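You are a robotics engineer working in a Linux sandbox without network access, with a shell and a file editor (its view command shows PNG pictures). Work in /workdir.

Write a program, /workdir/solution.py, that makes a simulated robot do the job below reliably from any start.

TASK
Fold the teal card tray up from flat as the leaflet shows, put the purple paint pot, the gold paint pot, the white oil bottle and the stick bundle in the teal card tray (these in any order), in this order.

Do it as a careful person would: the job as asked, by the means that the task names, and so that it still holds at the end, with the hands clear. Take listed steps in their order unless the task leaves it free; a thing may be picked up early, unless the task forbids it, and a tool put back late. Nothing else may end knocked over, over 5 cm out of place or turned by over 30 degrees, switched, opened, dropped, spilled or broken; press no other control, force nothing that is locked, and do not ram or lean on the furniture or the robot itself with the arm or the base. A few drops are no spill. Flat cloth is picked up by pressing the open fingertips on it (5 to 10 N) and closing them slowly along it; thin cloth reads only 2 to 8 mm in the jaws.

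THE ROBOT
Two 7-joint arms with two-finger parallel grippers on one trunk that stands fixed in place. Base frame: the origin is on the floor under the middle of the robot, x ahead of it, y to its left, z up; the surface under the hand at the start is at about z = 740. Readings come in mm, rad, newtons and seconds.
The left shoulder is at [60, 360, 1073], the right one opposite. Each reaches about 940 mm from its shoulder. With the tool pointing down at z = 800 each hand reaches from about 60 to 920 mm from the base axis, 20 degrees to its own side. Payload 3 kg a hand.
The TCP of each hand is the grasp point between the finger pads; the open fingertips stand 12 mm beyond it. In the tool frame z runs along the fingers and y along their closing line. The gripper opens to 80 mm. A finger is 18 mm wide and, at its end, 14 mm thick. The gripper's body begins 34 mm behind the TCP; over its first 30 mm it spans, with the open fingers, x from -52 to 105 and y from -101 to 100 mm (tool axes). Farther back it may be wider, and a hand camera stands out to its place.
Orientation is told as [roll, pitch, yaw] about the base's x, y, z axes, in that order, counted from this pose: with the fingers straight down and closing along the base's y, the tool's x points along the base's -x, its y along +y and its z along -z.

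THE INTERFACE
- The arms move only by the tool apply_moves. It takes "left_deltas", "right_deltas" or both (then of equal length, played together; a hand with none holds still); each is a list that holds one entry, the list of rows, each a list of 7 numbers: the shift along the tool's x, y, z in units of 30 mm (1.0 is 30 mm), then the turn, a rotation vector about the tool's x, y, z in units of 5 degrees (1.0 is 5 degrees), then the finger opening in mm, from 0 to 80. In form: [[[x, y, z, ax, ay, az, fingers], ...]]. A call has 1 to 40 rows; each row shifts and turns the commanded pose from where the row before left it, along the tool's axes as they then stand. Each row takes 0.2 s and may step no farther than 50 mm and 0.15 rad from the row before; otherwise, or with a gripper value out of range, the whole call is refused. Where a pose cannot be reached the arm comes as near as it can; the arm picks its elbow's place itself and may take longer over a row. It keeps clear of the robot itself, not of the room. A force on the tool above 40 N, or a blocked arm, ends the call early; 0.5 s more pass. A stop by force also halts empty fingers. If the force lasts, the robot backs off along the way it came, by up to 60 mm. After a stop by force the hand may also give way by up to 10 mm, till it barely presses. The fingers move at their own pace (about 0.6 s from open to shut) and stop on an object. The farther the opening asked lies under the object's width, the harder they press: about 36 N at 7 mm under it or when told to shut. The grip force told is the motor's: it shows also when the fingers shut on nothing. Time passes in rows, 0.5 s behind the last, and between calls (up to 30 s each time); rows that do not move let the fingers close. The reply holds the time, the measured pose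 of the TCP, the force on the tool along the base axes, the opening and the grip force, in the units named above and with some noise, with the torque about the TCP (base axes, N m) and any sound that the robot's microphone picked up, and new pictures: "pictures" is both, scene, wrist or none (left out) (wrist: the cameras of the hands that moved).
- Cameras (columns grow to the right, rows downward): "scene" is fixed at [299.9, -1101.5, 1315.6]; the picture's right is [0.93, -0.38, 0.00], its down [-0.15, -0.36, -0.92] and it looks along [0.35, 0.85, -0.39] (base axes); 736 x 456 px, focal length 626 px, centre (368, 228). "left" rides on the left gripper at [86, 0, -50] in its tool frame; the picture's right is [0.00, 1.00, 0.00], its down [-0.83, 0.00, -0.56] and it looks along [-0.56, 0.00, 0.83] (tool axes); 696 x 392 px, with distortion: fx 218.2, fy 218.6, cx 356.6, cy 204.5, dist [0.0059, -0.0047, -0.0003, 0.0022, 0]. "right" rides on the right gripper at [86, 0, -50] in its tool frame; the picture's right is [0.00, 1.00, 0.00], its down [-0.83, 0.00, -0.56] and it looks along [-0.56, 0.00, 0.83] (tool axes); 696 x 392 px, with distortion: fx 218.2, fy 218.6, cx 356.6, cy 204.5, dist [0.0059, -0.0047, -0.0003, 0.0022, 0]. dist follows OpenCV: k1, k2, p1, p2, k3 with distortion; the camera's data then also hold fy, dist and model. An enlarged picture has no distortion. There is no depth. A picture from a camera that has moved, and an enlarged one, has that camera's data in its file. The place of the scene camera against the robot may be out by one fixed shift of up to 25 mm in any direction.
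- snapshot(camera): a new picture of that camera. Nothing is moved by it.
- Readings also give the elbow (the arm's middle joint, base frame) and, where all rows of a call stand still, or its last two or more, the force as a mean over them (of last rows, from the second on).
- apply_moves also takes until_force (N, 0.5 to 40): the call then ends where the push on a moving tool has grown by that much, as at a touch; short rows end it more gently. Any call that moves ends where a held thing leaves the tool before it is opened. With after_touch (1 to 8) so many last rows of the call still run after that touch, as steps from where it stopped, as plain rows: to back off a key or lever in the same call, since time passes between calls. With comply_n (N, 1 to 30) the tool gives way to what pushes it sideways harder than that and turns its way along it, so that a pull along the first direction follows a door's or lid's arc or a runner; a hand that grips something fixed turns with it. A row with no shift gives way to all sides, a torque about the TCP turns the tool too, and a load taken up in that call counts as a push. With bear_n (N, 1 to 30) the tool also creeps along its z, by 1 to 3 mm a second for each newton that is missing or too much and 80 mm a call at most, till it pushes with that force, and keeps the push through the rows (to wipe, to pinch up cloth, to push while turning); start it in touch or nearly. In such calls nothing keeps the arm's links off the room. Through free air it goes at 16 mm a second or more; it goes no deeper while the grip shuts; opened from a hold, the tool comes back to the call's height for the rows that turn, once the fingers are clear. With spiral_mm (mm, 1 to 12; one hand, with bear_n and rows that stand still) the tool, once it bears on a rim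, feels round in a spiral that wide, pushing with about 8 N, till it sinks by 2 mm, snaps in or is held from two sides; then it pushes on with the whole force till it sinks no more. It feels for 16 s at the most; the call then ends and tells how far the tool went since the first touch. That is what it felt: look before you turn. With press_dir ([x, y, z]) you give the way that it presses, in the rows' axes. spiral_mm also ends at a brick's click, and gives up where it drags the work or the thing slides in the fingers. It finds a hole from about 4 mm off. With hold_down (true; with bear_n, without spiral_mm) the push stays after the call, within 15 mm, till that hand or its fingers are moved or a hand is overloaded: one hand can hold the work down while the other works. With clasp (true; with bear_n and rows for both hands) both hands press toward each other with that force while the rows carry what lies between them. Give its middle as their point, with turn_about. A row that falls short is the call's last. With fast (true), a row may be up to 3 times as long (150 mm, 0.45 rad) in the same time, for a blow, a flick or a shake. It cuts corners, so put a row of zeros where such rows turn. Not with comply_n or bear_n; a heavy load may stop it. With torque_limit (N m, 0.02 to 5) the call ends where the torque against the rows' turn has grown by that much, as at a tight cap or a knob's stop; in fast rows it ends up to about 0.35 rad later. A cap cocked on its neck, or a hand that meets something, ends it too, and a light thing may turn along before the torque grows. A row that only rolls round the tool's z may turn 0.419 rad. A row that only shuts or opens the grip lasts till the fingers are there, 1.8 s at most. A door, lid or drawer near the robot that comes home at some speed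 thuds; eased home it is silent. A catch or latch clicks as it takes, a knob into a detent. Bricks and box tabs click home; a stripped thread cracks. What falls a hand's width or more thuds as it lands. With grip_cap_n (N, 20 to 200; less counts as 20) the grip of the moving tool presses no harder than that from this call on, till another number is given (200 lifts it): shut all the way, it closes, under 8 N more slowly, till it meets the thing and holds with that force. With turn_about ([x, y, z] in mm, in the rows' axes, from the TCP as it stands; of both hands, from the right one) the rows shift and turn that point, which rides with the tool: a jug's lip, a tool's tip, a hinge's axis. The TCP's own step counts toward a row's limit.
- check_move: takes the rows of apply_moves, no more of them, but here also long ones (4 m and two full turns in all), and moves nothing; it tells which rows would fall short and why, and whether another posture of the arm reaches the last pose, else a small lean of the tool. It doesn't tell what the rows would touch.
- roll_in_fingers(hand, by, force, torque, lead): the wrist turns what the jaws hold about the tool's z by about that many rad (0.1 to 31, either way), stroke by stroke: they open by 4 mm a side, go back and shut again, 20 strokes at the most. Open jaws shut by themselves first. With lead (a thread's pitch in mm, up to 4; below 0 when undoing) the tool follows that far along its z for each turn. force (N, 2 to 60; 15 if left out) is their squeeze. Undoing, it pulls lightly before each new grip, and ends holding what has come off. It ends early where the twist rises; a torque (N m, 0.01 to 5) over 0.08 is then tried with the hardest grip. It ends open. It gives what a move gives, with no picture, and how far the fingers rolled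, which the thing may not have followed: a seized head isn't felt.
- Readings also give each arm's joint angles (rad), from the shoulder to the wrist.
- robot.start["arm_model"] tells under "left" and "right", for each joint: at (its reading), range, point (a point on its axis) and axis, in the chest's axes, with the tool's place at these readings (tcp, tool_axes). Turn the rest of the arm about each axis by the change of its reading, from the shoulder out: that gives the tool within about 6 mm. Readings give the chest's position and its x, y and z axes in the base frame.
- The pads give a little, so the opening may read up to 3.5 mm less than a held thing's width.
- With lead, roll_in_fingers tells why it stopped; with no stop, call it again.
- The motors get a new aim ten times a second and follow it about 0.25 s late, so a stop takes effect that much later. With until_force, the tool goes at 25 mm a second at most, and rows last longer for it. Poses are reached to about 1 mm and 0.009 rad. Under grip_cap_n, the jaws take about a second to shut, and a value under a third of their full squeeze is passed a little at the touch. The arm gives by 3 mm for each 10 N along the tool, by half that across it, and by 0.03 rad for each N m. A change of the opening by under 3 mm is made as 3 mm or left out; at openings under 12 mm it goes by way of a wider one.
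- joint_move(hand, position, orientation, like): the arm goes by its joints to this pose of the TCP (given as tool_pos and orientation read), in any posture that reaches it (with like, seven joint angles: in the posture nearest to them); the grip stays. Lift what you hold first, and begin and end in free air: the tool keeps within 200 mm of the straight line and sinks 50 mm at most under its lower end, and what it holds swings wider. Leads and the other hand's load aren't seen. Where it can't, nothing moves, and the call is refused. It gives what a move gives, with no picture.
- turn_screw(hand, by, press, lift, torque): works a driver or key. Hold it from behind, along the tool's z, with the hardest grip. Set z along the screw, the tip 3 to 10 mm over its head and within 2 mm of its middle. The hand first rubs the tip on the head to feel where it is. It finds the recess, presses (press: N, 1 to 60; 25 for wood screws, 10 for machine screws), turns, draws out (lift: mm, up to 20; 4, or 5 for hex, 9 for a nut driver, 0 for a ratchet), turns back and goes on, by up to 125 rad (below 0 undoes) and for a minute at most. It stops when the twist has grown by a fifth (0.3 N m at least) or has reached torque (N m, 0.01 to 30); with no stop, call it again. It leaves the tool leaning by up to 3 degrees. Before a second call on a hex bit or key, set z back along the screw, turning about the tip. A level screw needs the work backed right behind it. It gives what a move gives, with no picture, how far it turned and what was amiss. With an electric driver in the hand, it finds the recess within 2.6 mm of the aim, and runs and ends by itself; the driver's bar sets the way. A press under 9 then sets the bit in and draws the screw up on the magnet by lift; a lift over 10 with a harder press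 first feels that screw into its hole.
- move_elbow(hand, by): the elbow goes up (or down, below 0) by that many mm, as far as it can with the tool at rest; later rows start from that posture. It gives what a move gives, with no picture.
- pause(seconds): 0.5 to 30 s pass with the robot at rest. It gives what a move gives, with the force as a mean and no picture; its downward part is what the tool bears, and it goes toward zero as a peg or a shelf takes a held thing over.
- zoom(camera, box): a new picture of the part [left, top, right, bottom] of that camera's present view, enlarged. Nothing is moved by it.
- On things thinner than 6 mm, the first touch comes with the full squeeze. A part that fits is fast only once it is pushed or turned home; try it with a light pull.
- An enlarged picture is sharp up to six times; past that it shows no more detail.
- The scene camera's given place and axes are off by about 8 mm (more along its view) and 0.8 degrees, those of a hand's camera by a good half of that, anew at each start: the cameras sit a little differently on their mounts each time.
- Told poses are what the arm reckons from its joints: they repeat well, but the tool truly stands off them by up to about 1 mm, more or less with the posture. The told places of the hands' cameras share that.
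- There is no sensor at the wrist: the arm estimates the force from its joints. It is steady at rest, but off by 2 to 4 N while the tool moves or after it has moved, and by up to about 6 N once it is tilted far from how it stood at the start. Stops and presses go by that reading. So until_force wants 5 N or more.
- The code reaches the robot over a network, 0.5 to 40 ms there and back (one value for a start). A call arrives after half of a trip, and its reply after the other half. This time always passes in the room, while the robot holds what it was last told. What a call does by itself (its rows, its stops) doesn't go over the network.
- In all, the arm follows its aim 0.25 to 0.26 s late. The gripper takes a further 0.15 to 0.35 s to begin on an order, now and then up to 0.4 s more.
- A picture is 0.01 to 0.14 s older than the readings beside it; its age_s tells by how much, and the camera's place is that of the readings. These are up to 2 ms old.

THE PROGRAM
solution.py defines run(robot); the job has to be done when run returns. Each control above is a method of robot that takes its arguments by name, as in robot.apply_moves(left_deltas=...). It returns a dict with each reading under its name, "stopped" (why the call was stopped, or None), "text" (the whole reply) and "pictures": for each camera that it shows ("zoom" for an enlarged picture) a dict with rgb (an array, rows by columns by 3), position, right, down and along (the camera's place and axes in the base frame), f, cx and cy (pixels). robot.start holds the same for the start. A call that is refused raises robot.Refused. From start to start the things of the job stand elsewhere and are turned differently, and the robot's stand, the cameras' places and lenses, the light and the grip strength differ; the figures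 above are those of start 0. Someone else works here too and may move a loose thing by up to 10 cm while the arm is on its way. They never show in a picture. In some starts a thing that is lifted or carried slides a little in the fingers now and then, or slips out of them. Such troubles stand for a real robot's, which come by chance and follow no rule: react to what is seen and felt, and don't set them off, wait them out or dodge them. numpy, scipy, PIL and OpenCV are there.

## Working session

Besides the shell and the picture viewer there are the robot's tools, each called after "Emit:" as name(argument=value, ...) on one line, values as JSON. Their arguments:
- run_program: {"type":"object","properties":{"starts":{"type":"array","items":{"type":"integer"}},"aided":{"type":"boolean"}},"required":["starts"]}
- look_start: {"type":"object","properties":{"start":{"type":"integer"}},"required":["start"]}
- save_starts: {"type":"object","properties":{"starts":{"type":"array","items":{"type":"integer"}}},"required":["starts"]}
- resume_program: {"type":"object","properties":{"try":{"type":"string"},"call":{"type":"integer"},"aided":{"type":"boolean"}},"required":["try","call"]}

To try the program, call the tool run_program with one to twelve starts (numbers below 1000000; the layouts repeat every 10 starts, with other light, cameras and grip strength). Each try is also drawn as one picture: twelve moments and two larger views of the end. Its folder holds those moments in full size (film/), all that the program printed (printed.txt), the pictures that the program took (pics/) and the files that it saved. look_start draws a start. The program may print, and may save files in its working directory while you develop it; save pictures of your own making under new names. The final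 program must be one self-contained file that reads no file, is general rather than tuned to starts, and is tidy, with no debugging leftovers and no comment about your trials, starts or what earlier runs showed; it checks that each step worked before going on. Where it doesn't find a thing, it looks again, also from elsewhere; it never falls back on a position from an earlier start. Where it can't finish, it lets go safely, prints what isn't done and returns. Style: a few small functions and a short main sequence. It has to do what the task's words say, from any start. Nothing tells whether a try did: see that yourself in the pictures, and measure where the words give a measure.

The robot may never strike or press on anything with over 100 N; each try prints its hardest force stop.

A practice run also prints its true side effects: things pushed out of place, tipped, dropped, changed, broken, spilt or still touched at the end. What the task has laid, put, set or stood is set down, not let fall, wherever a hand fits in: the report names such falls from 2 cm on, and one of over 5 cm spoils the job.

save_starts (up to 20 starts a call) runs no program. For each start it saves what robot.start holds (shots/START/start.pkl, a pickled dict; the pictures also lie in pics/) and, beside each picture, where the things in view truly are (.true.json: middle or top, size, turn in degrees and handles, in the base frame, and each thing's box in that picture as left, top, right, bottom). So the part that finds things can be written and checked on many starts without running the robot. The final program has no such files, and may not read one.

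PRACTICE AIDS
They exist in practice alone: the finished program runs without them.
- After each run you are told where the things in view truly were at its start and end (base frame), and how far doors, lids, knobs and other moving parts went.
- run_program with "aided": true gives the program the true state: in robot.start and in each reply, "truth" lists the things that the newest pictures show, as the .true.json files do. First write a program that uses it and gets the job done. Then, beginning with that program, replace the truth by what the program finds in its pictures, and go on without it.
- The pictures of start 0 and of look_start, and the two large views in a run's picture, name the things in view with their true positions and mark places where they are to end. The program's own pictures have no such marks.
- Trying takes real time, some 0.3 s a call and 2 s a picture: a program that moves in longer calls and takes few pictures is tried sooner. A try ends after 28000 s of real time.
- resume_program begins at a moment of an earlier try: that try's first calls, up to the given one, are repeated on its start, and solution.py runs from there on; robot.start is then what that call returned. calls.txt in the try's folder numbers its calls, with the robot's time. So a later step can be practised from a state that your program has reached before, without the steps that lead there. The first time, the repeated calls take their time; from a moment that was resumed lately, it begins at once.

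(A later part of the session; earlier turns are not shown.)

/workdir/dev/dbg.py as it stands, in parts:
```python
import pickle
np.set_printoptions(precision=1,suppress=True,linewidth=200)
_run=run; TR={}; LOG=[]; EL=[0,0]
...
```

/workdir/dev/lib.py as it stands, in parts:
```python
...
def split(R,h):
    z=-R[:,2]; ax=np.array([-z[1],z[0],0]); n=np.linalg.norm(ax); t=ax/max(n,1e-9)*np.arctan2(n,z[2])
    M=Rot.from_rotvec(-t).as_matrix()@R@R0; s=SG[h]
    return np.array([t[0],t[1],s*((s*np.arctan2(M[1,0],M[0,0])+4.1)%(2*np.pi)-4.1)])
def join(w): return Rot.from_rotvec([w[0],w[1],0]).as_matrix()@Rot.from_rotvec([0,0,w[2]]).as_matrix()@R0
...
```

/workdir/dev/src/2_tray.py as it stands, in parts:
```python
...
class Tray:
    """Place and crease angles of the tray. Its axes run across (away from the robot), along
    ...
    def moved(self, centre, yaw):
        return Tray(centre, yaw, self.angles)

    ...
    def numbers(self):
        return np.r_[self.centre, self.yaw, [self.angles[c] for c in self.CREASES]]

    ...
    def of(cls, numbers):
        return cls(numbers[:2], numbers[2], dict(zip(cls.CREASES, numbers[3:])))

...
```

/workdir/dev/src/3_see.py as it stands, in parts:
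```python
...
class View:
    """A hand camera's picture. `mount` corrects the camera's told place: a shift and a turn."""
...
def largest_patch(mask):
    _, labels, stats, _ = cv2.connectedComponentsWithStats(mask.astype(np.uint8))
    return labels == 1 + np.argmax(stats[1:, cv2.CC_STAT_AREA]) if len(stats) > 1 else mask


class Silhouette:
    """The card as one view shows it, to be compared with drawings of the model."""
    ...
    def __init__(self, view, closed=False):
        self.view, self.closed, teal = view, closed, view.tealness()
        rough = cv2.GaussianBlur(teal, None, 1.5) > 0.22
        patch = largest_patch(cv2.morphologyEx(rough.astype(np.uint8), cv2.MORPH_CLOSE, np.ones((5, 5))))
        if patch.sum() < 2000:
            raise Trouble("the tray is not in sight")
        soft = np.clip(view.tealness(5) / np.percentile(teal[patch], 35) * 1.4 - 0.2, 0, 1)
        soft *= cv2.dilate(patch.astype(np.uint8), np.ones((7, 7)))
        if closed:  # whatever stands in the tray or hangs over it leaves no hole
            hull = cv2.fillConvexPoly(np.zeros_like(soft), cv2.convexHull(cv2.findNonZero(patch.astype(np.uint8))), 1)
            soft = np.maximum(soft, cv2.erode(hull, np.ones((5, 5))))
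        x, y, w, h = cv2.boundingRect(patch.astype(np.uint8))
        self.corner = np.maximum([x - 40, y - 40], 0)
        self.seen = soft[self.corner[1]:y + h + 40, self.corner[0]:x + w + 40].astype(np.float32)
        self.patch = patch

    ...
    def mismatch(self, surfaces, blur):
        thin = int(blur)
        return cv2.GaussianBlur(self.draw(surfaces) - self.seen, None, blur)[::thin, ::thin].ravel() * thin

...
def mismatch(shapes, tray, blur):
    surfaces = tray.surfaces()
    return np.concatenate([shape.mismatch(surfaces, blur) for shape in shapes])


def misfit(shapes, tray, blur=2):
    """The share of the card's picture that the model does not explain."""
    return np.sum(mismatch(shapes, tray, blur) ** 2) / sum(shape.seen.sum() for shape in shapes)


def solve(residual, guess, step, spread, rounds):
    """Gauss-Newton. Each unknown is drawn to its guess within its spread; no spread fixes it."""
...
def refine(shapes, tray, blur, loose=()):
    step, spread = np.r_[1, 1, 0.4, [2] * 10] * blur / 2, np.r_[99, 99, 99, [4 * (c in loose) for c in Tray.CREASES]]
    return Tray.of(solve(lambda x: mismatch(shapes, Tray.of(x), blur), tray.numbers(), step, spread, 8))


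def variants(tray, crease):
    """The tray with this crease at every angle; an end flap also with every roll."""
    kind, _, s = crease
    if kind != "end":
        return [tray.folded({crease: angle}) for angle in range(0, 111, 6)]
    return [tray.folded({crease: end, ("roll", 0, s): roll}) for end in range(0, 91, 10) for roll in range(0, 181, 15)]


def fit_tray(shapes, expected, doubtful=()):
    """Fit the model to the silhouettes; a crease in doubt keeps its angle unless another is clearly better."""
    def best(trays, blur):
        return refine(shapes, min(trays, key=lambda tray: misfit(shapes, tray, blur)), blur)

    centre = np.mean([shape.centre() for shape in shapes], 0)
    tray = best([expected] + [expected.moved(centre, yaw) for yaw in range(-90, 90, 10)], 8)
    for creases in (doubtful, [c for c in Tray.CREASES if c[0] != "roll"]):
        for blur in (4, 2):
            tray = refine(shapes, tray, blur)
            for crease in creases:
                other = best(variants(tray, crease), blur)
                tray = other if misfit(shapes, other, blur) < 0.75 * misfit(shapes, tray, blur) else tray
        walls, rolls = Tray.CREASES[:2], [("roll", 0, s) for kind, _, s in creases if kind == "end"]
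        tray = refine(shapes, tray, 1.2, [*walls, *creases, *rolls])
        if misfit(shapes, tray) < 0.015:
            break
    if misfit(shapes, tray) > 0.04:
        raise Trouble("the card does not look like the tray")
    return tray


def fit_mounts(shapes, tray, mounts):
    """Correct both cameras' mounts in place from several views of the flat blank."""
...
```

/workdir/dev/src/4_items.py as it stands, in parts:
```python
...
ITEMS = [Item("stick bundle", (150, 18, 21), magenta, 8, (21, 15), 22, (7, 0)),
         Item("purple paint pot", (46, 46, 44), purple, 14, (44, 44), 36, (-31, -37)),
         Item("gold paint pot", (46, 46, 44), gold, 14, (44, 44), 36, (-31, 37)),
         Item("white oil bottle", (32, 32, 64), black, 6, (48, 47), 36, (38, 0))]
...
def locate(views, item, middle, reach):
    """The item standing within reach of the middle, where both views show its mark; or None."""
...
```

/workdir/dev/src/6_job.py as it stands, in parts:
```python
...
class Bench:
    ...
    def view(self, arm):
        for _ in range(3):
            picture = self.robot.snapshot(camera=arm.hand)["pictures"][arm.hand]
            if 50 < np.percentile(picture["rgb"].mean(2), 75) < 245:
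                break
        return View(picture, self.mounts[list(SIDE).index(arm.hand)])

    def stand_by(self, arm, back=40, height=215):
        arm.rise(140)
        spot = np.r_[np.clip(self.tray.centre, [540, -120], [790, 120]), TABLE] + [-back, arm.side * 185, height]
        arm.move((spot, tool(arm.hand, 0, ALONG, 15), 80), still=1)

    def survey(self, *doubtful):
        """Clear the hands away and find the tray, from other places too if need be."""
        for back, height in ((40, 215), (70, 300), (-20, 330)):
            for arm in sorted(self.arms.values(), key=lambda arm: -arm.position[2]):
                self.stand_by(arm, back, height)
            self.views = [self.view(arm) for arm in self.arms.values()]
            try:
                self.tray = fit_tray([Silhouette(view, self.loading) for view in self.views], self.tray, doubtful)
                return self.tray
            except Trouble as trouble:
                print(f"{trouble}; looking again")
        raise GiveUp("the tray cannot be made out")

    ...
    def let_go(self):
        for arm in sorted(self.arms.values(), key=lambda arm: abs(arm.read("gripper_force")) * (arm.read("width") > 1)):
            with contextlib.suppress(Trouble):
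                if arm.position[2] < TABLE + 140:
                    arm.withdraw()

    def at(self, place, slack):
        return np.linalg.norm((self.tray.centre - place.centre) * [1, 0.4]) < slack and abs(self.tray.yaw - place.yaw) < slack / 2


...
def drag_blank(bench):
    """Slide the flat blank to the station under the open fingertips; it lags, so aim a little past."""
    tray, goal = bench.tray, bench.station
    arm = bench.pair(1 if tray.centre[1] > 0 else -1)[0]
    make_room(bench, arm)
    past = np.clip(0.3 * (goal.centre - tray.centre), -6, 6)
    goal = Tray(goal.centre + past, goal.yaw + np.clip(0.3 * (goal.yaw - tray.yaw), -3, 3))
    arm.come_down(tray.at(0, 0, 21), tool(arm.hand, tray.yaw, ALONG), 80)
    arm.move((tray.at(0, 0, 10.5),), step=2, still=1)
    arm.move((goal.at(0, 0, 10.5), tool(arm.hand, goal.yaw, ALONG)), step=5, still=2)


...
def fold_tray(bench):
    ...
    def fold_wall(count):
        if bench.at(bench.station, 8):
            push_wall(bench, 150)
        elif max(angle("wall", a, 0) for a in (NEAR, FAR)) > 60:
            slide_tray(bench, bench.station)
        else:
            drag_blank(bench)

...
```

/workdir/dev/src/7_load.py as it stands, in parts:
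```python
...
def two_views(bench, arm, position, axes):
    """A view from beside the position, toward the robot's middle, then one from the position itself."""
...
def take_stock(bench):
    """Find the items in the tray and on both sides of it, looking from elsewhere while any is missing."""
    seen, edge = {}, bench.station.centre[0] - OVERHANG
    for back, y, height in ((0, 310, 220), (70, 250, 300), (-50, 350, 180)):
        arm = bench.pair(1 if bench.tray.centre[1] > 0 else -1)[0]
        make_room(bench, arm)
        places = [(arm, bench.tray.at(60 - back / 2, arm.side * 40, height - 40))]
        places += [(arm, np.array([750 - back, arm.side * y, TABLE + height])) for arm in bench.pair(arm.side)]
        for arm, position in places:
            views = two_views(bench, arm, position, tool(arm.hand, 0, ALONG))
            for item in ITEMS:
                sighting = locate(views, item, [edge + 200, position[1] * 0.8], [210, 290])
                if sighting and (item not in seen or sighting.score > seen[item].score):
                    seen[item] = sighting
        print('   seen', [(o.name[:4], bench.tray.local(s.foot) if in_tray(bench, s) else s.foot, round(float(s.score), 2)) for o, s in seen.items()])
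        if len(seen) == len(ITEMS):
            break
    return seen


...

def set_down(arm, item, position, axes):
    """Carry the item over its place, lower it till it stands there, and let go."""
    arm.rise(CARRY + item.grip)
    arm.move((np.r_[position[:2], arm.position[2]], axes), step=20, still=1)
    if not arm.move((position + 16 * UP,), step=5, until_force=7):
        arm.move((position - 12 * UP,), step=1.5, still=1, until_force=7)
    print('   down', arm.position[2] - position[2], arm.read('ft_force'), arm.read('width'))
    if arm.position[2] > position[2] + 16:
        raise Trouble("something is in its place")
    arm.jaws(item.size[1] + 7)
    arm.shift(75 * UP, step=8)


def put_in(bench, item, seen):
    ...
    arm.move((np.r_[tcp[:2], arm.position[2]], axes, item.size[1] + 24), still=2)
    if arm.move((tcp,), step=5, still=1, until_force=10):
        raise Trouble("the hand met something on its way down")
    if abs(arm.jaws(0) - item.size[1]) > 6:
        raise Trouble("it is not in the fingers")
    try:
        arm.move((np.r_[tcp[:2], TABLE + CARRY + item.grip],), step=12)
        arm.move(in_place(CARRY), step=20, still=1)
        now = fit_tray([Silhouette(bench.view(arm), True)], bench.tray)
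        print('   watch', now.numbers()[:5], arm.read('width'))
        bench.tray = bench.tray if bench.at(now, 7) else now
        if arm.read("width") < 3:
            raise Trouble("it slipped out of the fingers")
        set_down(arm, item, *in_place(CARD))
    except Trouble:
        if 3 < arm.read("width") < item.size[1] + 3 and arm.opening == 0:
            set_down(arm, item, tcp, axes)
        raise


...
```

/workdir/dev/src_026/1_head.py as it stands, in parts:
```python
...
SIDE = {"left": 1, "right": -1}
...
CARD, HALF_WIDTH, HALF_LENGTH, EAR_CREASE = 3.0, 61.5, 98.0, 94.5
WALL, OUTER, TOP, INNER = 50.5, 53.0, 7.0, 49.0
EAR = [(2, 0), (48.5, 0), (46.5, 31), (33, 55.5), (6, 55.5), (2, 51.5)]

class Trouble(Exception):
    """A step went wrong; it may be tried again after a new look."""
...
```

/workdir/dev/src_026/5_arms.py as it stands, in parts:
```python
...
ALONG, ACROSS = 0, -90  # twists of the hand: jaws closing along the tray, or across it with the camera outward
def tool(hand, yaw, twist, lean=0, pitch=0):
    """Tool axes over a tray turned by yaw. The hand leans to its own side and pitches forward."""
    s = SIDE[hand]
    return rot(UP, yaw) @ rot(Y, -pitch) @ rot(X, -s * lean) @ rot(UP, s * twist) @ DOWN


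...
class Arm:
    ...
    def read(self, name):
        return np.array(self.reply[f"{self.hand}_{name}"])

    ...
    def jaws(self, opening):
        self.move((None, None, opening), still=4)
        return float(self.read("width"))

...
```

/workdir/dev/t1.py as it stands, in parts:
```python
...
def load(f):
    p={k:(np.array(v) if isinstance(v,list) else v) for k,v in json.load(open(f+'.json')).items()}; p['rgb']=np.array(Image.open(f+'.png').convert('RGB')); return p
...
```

View /workdir/pics/a.png

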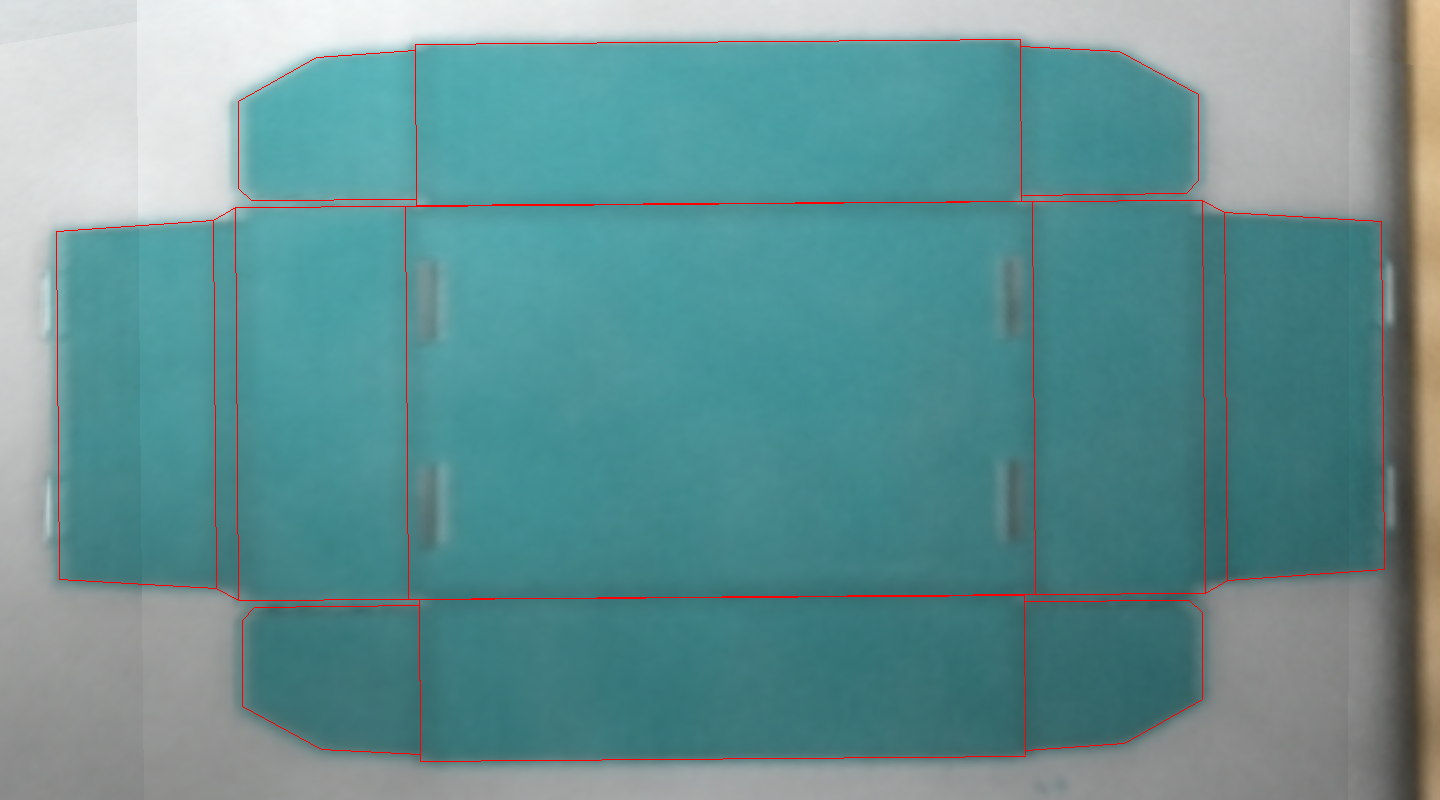

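```bash
cd /workdir/dev; cat > t12.py <<'E'
import sys,time,glob,pickle
from t1 import load
src=''.join(open(f'src/{n}.py').read() for n in('1_head','2_tray','3_see'))
exec(src)
np.set_printoptions(precision=2,suppress=True,linewidth=160)
EAR0=np.array(EAR,float)
for run in ['030_start1008','030_start1005','030_start1002']:
    R=f'../runs/{run}/'; L=pickle.load(open(R+'log.pkl','rb')); m=L[-1]['mounts'].copy(); m0=m.copy()
    fs=sorted(glob.glob(R+'pics/*t.png')); fs=[f for f in fs if not f.split('/')[-1].startswith('000')][:6]
    groups=[([Silhouette(View(load(f[:-4]),m[int('right' in f)])) for f in fs],L[0]['true'])]
    ok=[e for e in L[1:] if e['true'] is not None and e['true'].min()>-99 or (e['true'] is not None and e['true'][3:].min()>-99)]
    ok=[e for e in ok if not e['loading']]
    for e in [ok[0]]+ok[-5::2]:
        groups.append(([Silhouette(View(p,m[i])) for i,p in enumerate(e['pics'])],e['true']))
    n=len(groups)
    def res(x):
        global WALL,INNER,EAR,OUTER
        m[:]=x[:12].reshape(2,6); WALL,INNER=x[12:14]; EAR=EAR0+np.array([[0,0],[1,0],[1,0],[1,0],[0,0],[0,0]])*x[14]+np.array([[0,0],[0,0],[0,1],[0,1],[0,1],[0,1]])*x[15]
        return np.concatenate([mismatch(sh,Tray.of(np.r_[x[16+3*i:19+3*i],t[3:]]),1.5) for i,(sh,t) in enumerate(groups)])
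    x0=np.r_[np.zeros(12),50.5,49,0,0,np.concatenate([t[:3] for _,t in groups])]
    step=np.r_[([1]*3+[.25]*3)*2,[1]*4,[1,1,.4]*n]; spread=np.r_[([4]*3+[.5]*3)*2,[9]*4,[.3,.3,.2]*n]
    x=x0.copy(); free=np.arange(len(x)); x[:12]=m0.ravel(); pull=2/spread**2
    for it in range(5):
        J=np.array([(res(x+d)-res(x-d))/(2*s) for s,d in zip(step,np.diag(step))]); x-=np.linalg.solve(J@J.T+np.diag(pull),J@res(x)+pull*(x-x0))
    print(run,'old',m0.ravel(),'\n   new',x[:12],'dims',x[12:16],'\n   pose',(x-x0)[16:],flush=True)
E
time python3 t12.py
```

```text
030_start1008 old [ 1.79  2.27 -2.11 -0.35 -0.19 -0.05  2.03 -5.22 13.56  0.34 -0.03  0.12] 
   new [ 0.51  1.01 -8.18 -0.03 -0.38 -0.04  0.24 -1.05  6.75 -0.11 -0.4  -0.03] dims [52.85 53.03  2.31  3.03] 
   pose [ 0.34 -0.5   0.47  0.29  0.57 -0.31  0.21 -0.26 -0.12  0.13  0.39  0.01 -0.14 -0.26 -0.24]
030_start1005 old [ 1.83 -1.25 11.67 -0.15  0.31 -0.74 -6.13 -1.64  1.71  0.22  0.45 -0.25] 
   new [ 1.57 -2.43  7.06  0.16  0.29 -0.69 -7.72 -2.1  -2.65  0.38  0.31 -0.38] dims [52.41 51.73  1.81  2.08] 
   pose [ 0.31  0.5   0.09  0.24  0.43 -0.49  0.66 -0.34 -0.33  0.23  0.14 -0.85  0.63  0.13 -0.12]
030_start1002 old [-1.82  2.83 10.09 -0.43  0.22  0.71 -3.22 -2.44 11.42  0.26 -0.59  0.91] 
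   new [-3.3   1.81  5.62 -0.16  0.15  0.35 -4.38 -1.35  6.78  0.24 -0.63  0.4 ] dims [52.67 51.86  1.99  2.32] 
   pose [-0.43 -0.    0.79  0.12  0.01  0.39 -0.18  0.68  0.17 -0.14  0.42  0.08 -0.16 -0.1   0.07]
real	0m20.767s
user	0m19.682s
sys	0m3.444s
```

```bash
cd /workdir/dev; cat > t13.py <<'E'
import sys,time,glob,pickle
from t1 import load
src=''.join(open(f'src/{n}.py').read() for n in('1_head','2_tray','3_see'))
import numpy as np
np.set_printoptions(precision=1,suppress=True,linewidth=200)
for name,W,I,e1,e2,gain,off in [('old',50.5,49,0,0,1.4,.2),('fit',52.6,52.2,2,2.5,1.4,.2),('mid',52,51,.7,.7,1.4,.35),('mid2',52,51,1,1,1.4,.28)]:
    exec(src.replace('* 1.4 - 0.2',f'* {gain} - {off}')); WALL,INNER=W,I
    EAR=np.array(EAR,float)+np.array([[0,0],[1,0],[1,0],[1,0],[0,0],[0,0]])*e1+np.array([[0,0],[0,0],[0,1],[0,1],[0,1],[0,1]])*e2
    Z=[];E=[];F=[]
    for run in ['030_start1008','030_start1005','030_start1002']:
        R=f'../runs/{run}/'; L=pickle.load(open(R+'log.pkl','rb')); m=np.zeros((2,6))
        fs=sorted(glob.glob(R+'pics/*t.png')); fs=[f for f in fs if not f.split('/')[-1].startswith('000')][:6]
        t=L[0]['true']; T=fit_mounts([Silhouette(View(load(f[:-4]),m[int('right' in f)])) for f in fs],Tray(t[:2]+2,t[2]),m); Z+=list(m[:,2])
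        ok=[e for e in L[1:] if e['true'] is not None and e['true'][3:].min()>-99 and not e['loading']]
        for e in [ok[0],ok[-4],ok[-1]]:
            sh=[Silhouette(View(p,m[i])) for i,p in enumerate(e['pics'])]; t=e['true']
            T=refine(sh,refine(sh,Tray.of(t),2),1.2,Tray.CREASES[:2]); E.append((T.numbers()-t)[:5]); F.append(misfit(sh,T))
    E=np.array(E).reshape(3,3,5); print(name,'z',np.array(Z),'\n  x',E[...,0].T.ravel(),'y',E[...,1].T.ravel(),'\n  walls',E[...,3:].mean(0).ravel(),'fit %.4f'%np.mean(F),flush=True)
E
time python3 t13.py
```

```text
old z [-2.2 13.5 11.7  1.7 10.  11.5] 
  x [3.  2.4 1.  1.6 2.1 1.2 1.3 2.3 0.3] y [ 0.   1.3 -0.4 -1.  -0.1  0.2 -1.   0.7  0.6] 
  walls [-0.7 -0.5 -0.4  2.2  0.   2.1] fit 0.0080
fit z [-6.8  8.6  6.9 -3.1  5.4  6.5] 
  x [ 1.2  0.2 -0.3  0.6  1.2  0.2  0.3  1.3 -0.8] y [ 0.7  0.8 -0.1 -0.3 -0.1  0.3 -0.8  0.3 -0. ] 
  walls [-0.7 -1.1 -0.8  1.4 -0.4  1.3] fit 0.0033
mid z [-6.   9.6  7.8 -2.2  6.5  7.7] 
  x [ 1.3  0.6 -0.   1.   1.5  0.7  1.   1.9 -0.4] y [ 0.7  0.9  0.1 -0.3 -0.2  0.1 -0.6  0.4  0.4] 
  walls [-0.5 -0.7 -0.9  1.8 -0.7  1.9] fit 0.0047
mid2 z [-5.5  9.9  8.2 -1.8  6.6  8. ] 
  x [ 1.7  0.8  0.1  1.1  1.5  0.6  0.9  1.8 -0.4] y [ 0.7  1.   0.  -0.3 -0.1  0.2 -0.7  0.5  0.4] 
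  walls [-0.6 -1.  -0.8  1.9 -0.6  1.9] fit 0.0046
real	0m39.109s
user	0m50.372s
sys	0m3.947s
```

```bash
cd /workdir/dev; python3 - <<'E'
def sub(p,*pairs):
    s=open(p).read()
    for a,b in pairs:
        assert a in s,(p,a); s=s.replace(a,b)
    open(p,'w').write(s)
sub('src/1_head.py',("50.5, 53.0, 7.0, 49.0","52.6, 53.0, 7.0, 52.2"),
 ("[(2, 0), (48.5, 0), (46.5, 31), (33, 55.5), (6, 55.5), (2, 51.5)]","[(2, 0), (50.5, 0), (48.5, 33.5), (35, 58), (6, 58), (2, 54)]"))
sub('src/3_see.py',
('''        rough = cv2.GaussianBlur(teal, None, 1.5) > 0.22
        patch = largest_patch(cv2.morphologyEx(rough.astype(np.uint8), cv2.MORPH_CLOSE, np.ones((5, 5))))
''','''        rough, link = cv2.GaussianBlur(teal, None, 1.5) > 0.22, np.ones((19, 19) if closed else (7, 7))
        rough = cv2.morphologyEx(rough.astype(np.uint8), cv2.MORPH_OPEN, np.ones((3, 3)))
        patch = largest_patch(cv2.morphologyEx(rough, cv2.MORPH_CLOSE, link))
'''),
('''def fit_tray(shapes, expected, doubtful=()):
    """Fit the model to the silhouettes; a crease in doubt keeps its angle unless another is clearly better."""
    def best(trays, blur):
        return refine(shapes, min(trays, key=lambda tray: misfit(shapes, tray, blur)), blur)

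    centre = np.mean([shape.centre() for shape in shapes], 0)
    tray = best([expected] + [expected.moved(centre, yaw) for yaw in range(-90, 90, 10)], 8)
''','''def best_of(shapes, trays, blur):
    return refine(shapes, min(trays, key=lambda tray: misfit(shapes, tray, blur)), blur)


def fit_place(shapes, expected):
    centre = np.mean([shape.centre() for shape in shapes], 0)
    tray = best_of(shapes, [expected] + [expected.moved(centre, yaw) for yaw in range(-90, 90, 10)], 8)
    return refine(shapes, tray, 3)


def fit_tray(shapes, expected, doubtful=()):
    """Fit the model to the silhouettes; a crease in doubt keeps its angle unless another is clearly better."""
    tray = fit_place(shapes, expected)
'''),
('''            tray = refine(shapes, tray, blur)
            for crease in creases:
                other = best(variants(tray, crease), blur)
''','''            for crease in creases:
                tray, other = refine(shapes, tray, blur), best_of(shapes, variants(tray, crease), blur)
'''),
("if misfit(shapes, tray) < 0.015:","if misfit(shapes, tray) < 0.012:"))
sub('src/6_job.py',
("np.clip(0.3 * (goal.yaw - tray.yaw), -3, 3))","np.clip(0.9 * (goal.yaw - tray.yaw), -35, 35))"),
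("if bench.at(bench.station, 8):","if bench.at(bench.station, 11):"),
('''            for arm in sorted(self.arms.values(), key=lambda arm: -arm.position[2]):
                self.stand_by(arm, back, height)
            self.views = [self.view(arm) for arm in self.arms.values()]
            try:
''','''            try:
                for arm in sorted(self.arms.values(), key=lambda arm: -arm.position[2]):
                    self.stand_by(arm, back, height)
                self.views = [self.view(arm) for arm in self.arms.values()]
'''))
sub('src/7_load.py',
('''            views = two_views(bench, arm, position, tool(arm.hand, 0, ALONG))
            for item in ITEMS:
                sighting = locate(views, item, [edge + 200, position[1] * 0.8], [210, 290])
                if sighting and (item not in seen or sighting.score > seen[item].score):
                    seen[item] = sighting
''','''            with contextlib.suppress(Trouble):
                views = two_views(bench, arm, position, tool(arm.hand, 0, ALONG))
                for item in ITEMS:
                    sighting = locate(views, item, [edge + 200, position[1] * 0.8], [210, 290])
                    if sighting and (item not in seen or sighting.score > seen[item].score):
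                        seen[item] = sighting
'''),
("((0, 310, 220), (70, 250, 300), (-50, 350, 180))","((0, 300, 220), (60, 230, 280), (-40, 320, 180))"),
('''        now = fit_tray([Silhouette(bench.view(arm), True)], bench.tray)
        print('   watch', now.numbers()[:5], arm.read('width'))
        bench.tray = bench.tray if bench.at(now, 7) else now
        if arm.read("width") < 3:
            raise Trouble("it slipped out of the fingers")
''','''        follow_tray(bench, arm)
        if arm.read("width") < 3:
            raise Trouble("it slipped out of the fingers")
'''),
('''        if 3 < arm.read("width") < item.size[1] + 3 and arm.opening == 0:''','''        if arm.opening == 0 and arm.jaws(0) > 3:'''),
('''def set_down(''','''def follow_tray(bench, arm):
    """Notice from above if the tray has been moved since the last survey."""
    with contextlib.suppress(Trouble):
        shapes = [Silhouette(bench.view(arm), closed=True)]
        now = fit_place(shapes, bench.tray)
        print('   watch', now.numbers()[:3], '%.3f %.3f' % (misfit(shapes, bench.tray), misfit(shapes, now)), arm.read('width'))
        if misfit(shapes, bench.tray) > 0.05 + 2 * misfit(shapes, now):
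            bench.tray = now


def set_down('''))
sub('dbg.py',
("            return r\n","            if n=='apply_moves' or n=='move_elbow': JL.write('%.1f %s '%(s.t,inspect.stack()[2].function+'<'+inspect.stack()[3].function)+' '.join('%s %s %s %s'%(h[0],np.int32(r[h+'_tool_pos']),np.int32(np.degrees(r[h+'_joint angles'])),np.int32(r[h+'_elbow'])) for h in SIDE if h+'_deltas' in k or k.get('hand')==h)+'\\n'); JL.flush()\n            return r\n"),
("import pickle\n","import pickle,inspect\nJL=open('joints.txt','w')\n"))
E
./mk2 dbg.py; python3 - <<'E'
import pickle,numpy as np
S=pickle.load(open('/workdir/shots/0/start.pkl','rb')); print(np.degrees(S['arm_model']['left']['range']).round())
E
```

```text
[[-164.  164.]
 [ -99.   99.]
 [-164.  164.]
 [   6.  174.]
 [-164.  164.]
 [ -33.  179.]
 [-209.  119.]]
```

Emit:
run_program(starts=[1002,1009], aided=true)

```text
start 1002: the program ran to its end; ended at 826 s after 392 calls; force stops 0; side effects: none; picture: runs/032_start1002/film.png
truly, at the start (base frame, mm): teal card tray middle [696.0, -51.0, 741.0], turned 51.0 degrees; purple paint pot middle [812.0, 334.0, 771.0], turned 102.0 degrees; teal card tray inside top [692.0, -49.0, 743.0], turned 51.0 degrees; gold paint pot middle [704.0, 311.0, 771.0], turned 102.0 degrees; white oil bottle middle [647.0, -398.0, 781.0], turned -84.0 degrees; stick bundle middle [781.0, -384.0, 759.0], turned 6.0 degrees; teal card tray left inner wall middle [581.0, -195.0, 741.0], turned to 0.0 degrees (shut 90.0, open 0.0); teal card tray left wall top middle [599.0, -173.0, 741.0], turned to 0.0 degrees (shut 90.0, open 0.0); teal card tray left outer wall middle [618.0, -149.0, 741.0], turned to 0.0 degrees (shut 90.0, open 0.0); teal card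 tray left back ear middle [552.0, -93.0, 741.0], turned to 0.0 degrees (shut 90.0, open 0.0); teal card tray back wall middle [627.0, 4.0, 741.0], turned to 0.0 degrees (shut 90.0, open 0.0); teal card tray right back ear middle [704.0, 98.0, 741.0], turned to 0.0 degrees (shut 90.0, open 0.0); teal card tray left front ear middle [687.0, -201.0, 741.0], turned to 0.0 degrees (shut 90.0, open 0.0); pot board middle [763.0, 324.0, 744.0], turned 102.0 degrees; sundries board middle [732.0, -389.0, 744.0], turned -84.0 degrees; teal card tray front wall middle [765.0, -106.0, 741.0], turned to 0.0 degrees (shut 90.0, open 0.0)
truly, at the end (base frame, mm): teal card tray middle [644.0, -44.0, 741.0], turned -90.0 degrees; purple paint pot middle [614.0, -82.0, 765.0], turned 103.0 degrees; teal card tray inside top [648.0, -44.0, 743.0], turned -90.0 degrees; gold paint pot middle [613.0, -7.0, 765.0], turned 102.0 degrees; white oil bottle middle [681.0, -45.0, 775.0], turned -83.0 degrees; stick bundle middle [651.0, -45.0, 753.0], turned 90.0 degrees; pot board middle [763.0, 324.0, 744.0], turned 102.0 degrees; sundries board middle [732.0, -389.0, 744.0], turned -84.0 degrees; teal card tray right wall top middle [645.0, -139.0, 795.0], turned to 86.6 degrees (shut 90.0, open 0.0); teal card tray right outer wall middle [645.0, -142.0, 768.0], turned to 89.5 degrees (shut 90.0, open 0.0); teal card tray right inner wall middle [645.0, -135.0, 769.0], turned to 92.6 degrees (shut 90.0, open 0.0); teal card tray left wall top middle [644.0, 51.0, 795.0], turned to 82.1 degrees (shut 90.0, open 0.0); teal card tray left back ear middle [678.0, 51.0, 767.0], turned to 89.5 degrees (shut 90.0, open 0.0); teal card tray back wall middle [706.0, -43.0, 768.0], turned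 to 90.2 degrees (shut 90.0, open 0.0); teal card tray left outer wall middle [644.0, 55.0, 768.0], turned to 89.5 degrees (shut 90.0, open 0.0); teal card tray left inner wall middle [644.0, 48.0, 769.0], turned to 97.1 degrees (shut 90.0, open 0.0)
truly, parts that move: teal card tray left inner wall turns from 90 (shut) to 0 (open) degrees: 0 at the start, 0 to 110.6 on the way, 97.1 at the end; teal card tray left wall top turns from 90 (shut) to 0 (open) degrees: 0 at the start, 0 to 98.6 on the way, 82.1 at the end; teal card tray left outer wall turns from 90 (shut) to 0 (open) degrees: 0 at the start, 0 to 90.7 on the way, 89.5 at the end; teal card tray left back ear turns from 90 (shut) to 0 (open) degrees: 0 at the start, -7.6 to 153.8 on the way, 89.5 at the end; teal card tray back wall turns from 90 (shut) to 0 (open) degrees: 0 at the start, 0 to 138.2 on the way, 90.2 at the end; teal card tray right back ear turns from 90 (shut) to 0 (open) degrees: 0 at the start, -7.6 to 158.2 on the way, 89.5 at the end; teal card tray left front ear turns from 90 (shut) to 0 (open) degrees: 0 at the start, -9 to 158.6 on the way, 89.5 at the end; teal card tray front wall turns from 90 (shut) to 0 (open) degrees: 0 at the start, 0 to 138.9 on the way, 89.8 at the end
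79 el 358 -483
   seen [('stic', array([ 6.2, -3.3,  8.2]), 0.9), ('purp', array([-29.8, -38.8,   3.1]), 0.89), ('gold', array([-30.9,  35.9,   3.4]), 0.87), ('whit', array([ 648.9, -397.1,  749. ]), 0.74)]
   close white oil bottle (array([ 646.5, -396.9,  749. ]), 4, 0.79) 0 0 0
   true [647.0, -398.0, 781.0] -84.0 0 [749.0, 813.0]
   watch [644.  -43.9   1.7] 0.010 0.008 29.3
   t802 stopped in row 13 (right hand): touch 
   down 1.7999999999999545 [-1.2  0.7 -0.1] 29.3
t812 [644.1 -43.3   0.9] 88 91 90 92 94 90 89 90 180 180 fit 0.002 err [0.1 0.7 0.9]  true 90 90 90 90 90 90 90 90 179 179 el 358 -489
   seen [('stic', array([ 6. , -3.7,  8.8]), 0.9), ('purp', array([-29.9, -39.1,   2.7]), 0.89), ('gold', array([-30.9,  35.9,   3. ]), 0.88), ('whit', array([37. , -2.6,  2.3]), 0.77)]

start 1009: the program ran to its end; ended at 823 s after 382 calls; force stops 0; side effects: none; picture: runs/032_start1009/film.png
truly, at the start (base frame, mm): teal card tray middle [736.0, -86.0, 741.0], turned 102.0 degrees; purple paint pot middle [710.0, 320.0, 771.0], turned -41.0 degrees; teal card tray inside top [732.0, -86.0, 743.0], turned 102.0 degrees; gold paint pot middle [782.0, 403.0, 771.0], turned -41.0 degrees; white oil bottle middle [672.0, -367.0, 781.0], turned -97.0 degrees; stick bundle middle [806.0, -384.0, 759.0], turned -7.0 degrees; teal card tray right inner wall middle [698.0, 95.0, 741.0], turned to 0.0 degrees (shut 90.0, open 0.0); teal card tray right back ear middle [626.0, 16.0, 741.0], turned to 0.0 degrees (shut 90.0, open 0.0); teal card tray right wall top middle [704.0, 66.0, 741.0], turned to 0.0 degrees (shut 90.0, open 0.0); teal card tray right outer wall middle [710.0, 37.0, 741.0], turned to 0.0 degrees (shut 90.0, open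 0.0); teal card tray left back ear middle [676.0, -223.0, 741.0], turned to 0.0 degrees (shut 90.0, open 0.0); pot board middle [743.0, 358.0, 744.0], turned -41.0 degrees; teal card tray right front ear middle [796.0, 52.0, 741.0], turned to 0.0 degrees (shut 90.0, open 0.0); teal card tray back wall middle [650.0, -104.0, 741.0], turned to 0.0 degrees (shut 90.0, open 0.0); sundries board middle [756.0, -378.0, 744.0], turned -97.0 degrees; teal card tray left wall top middle [768.0, -237.0, 741.0], turned to 0.0 degrees (shut 90.0, open 0.0)
truly, at the end (base frame, mm): teal card tray middle [644.0, -42.0, 741.0], turned -90.0 degrees; purple paint pot middle [615.0, -76.0, 765.0], turned -40.0 degrees; teal card tray inside top [648.0, -42.0, 743.0], turned -90.0 degrees; gold paint pot middle [613.0, -6.0, 765.0], turned -40.0 degrees; white oil bottle middle [683.0, -42.0, 775.0], turned -96.0 degrees; stick bundle middle [652.0, -42.0, 753.0], turned 91.0 degrees; pot board middle [743.0, 358.0, 744.0], turned -41.0 degrees; sundries board middle [756.0, -378.0, 744.0], turned -97.0 degrees; teal card tray right wall top middle [645.0, -137.0, 795.0], turned to 89.0 degrees (shut 90.0, open 0.0); teal card tray right back ear middle [679.0, -137.0, 767.0], turned to 89.5 degrees (shut 90.0, open 0.0); teal card tray right outer wall middle [645.0, -140.0, 768.0], turned to 89.5 degrees (shut 90.0, open 0.0); teal card tray right inner wall middle [645.0, -133.0, 769.0], turned to 90.3 degrees (shut 90.0, open 0.0); teal card tray left wall top middle [644.0, 53.0, 795.0], turned to 81.7 degrees (shut 90.0, open 0.0); teal card tray left back ear middle [678.0, 53.0, 767.0], turned to 89.5 degrees (shut 90.0, open 0.0); teal card tray back wall middle [706.0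, -41.0, 768.0], turned to 90.1 degrees (shut 90.0, open 0.0); teal card tray left outer wall middle [644.0, 57.0, 768.0], turned to 89.5 degrees (shut 90.0, open 0.0)
truly, parts that move: teal card tray right inner wall turns from 90 (shut) to 0 (open) degrees: 0 at the start, 0 to 109.4 on the way, 90.3 at the end; teal card tray right back ear turns from 90 (shut) to 0 (open) degrees: 0 at the start, -9.3 to 157.9 on the way, 89.5 at the end; teal card tray right wall top turns from 90 (shut) to 0 (open) degrees: 0 at the start, 0 to 99.5 on the way, 89 at the end; teal card tray right outer wall turns from 90 (shut) to 0 (open) degrees: 0 at the start, 0 to 90.6 on the way, 89.5 at the end; teal card tray left back ear turns from 90 (shut) to 0 (open) degrees: 0 at the start, -9.3 to 152.3 on the way, 89.5 at the end; teal card tray right front ear turns from 90 (shut) to 0 (open) degrees: 0 at the start, -11.4 to 156.2 on the way, 89.5 at the end; teal card tray back wall turns from 90 (shut) to 0 (open) degrees: 0 at the start, 0 to 139 on the way, 90.1 at the end; teal card tray left wall top turns from 90 (shut) to 0 (open) degrees: 0 at the start, 0 to 99.3 on the way, 81.7 at the end
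179 el 404 -497
   seen [('stic', array([ 6.3, -0.8,  9. ]), 0.9), ('purp', array([-30.3, -33.6,   4.9]), 0.82), ('gold', array([-31. ,  36.9,   5.4]), 0.79), ('whit', array([ 673.3, -365.5,  749. ]), 0.76)]
   close white oil bottle (array([ 673.2, -365.5,  749. ]), 2, 0.8) 0 0 0
   true [672.0, -367.0, 781.0] -97.0 0 [749.0, 813.0]
   watch [647.2 -41.3   0.8] 0.005 0.001 29.0
   t799 stopped in row 14 (right hand): touch 
   down 0.2999999999999545 [-0.4 -1.3  2.1] 29.0
t809 [645.  -41.4   0.8] 89 91 93 91 94 90 88 87 180 180 fit 0.001 err [1.  0.6 0.8]  true 91 90 90 90 90 90 90 90 179 179 el 371 -484
   seen [('stic', array([ 6.5, -1.2,  9. ]), 0.9), ('purp', array([-30.4, -34.1,   4.6]), 0.86), ('gold', array([-31.4,  36.8,   4.9]), 0.82), ('whit', array([38.4, -0.5,  3.5]), 0.81)]
```

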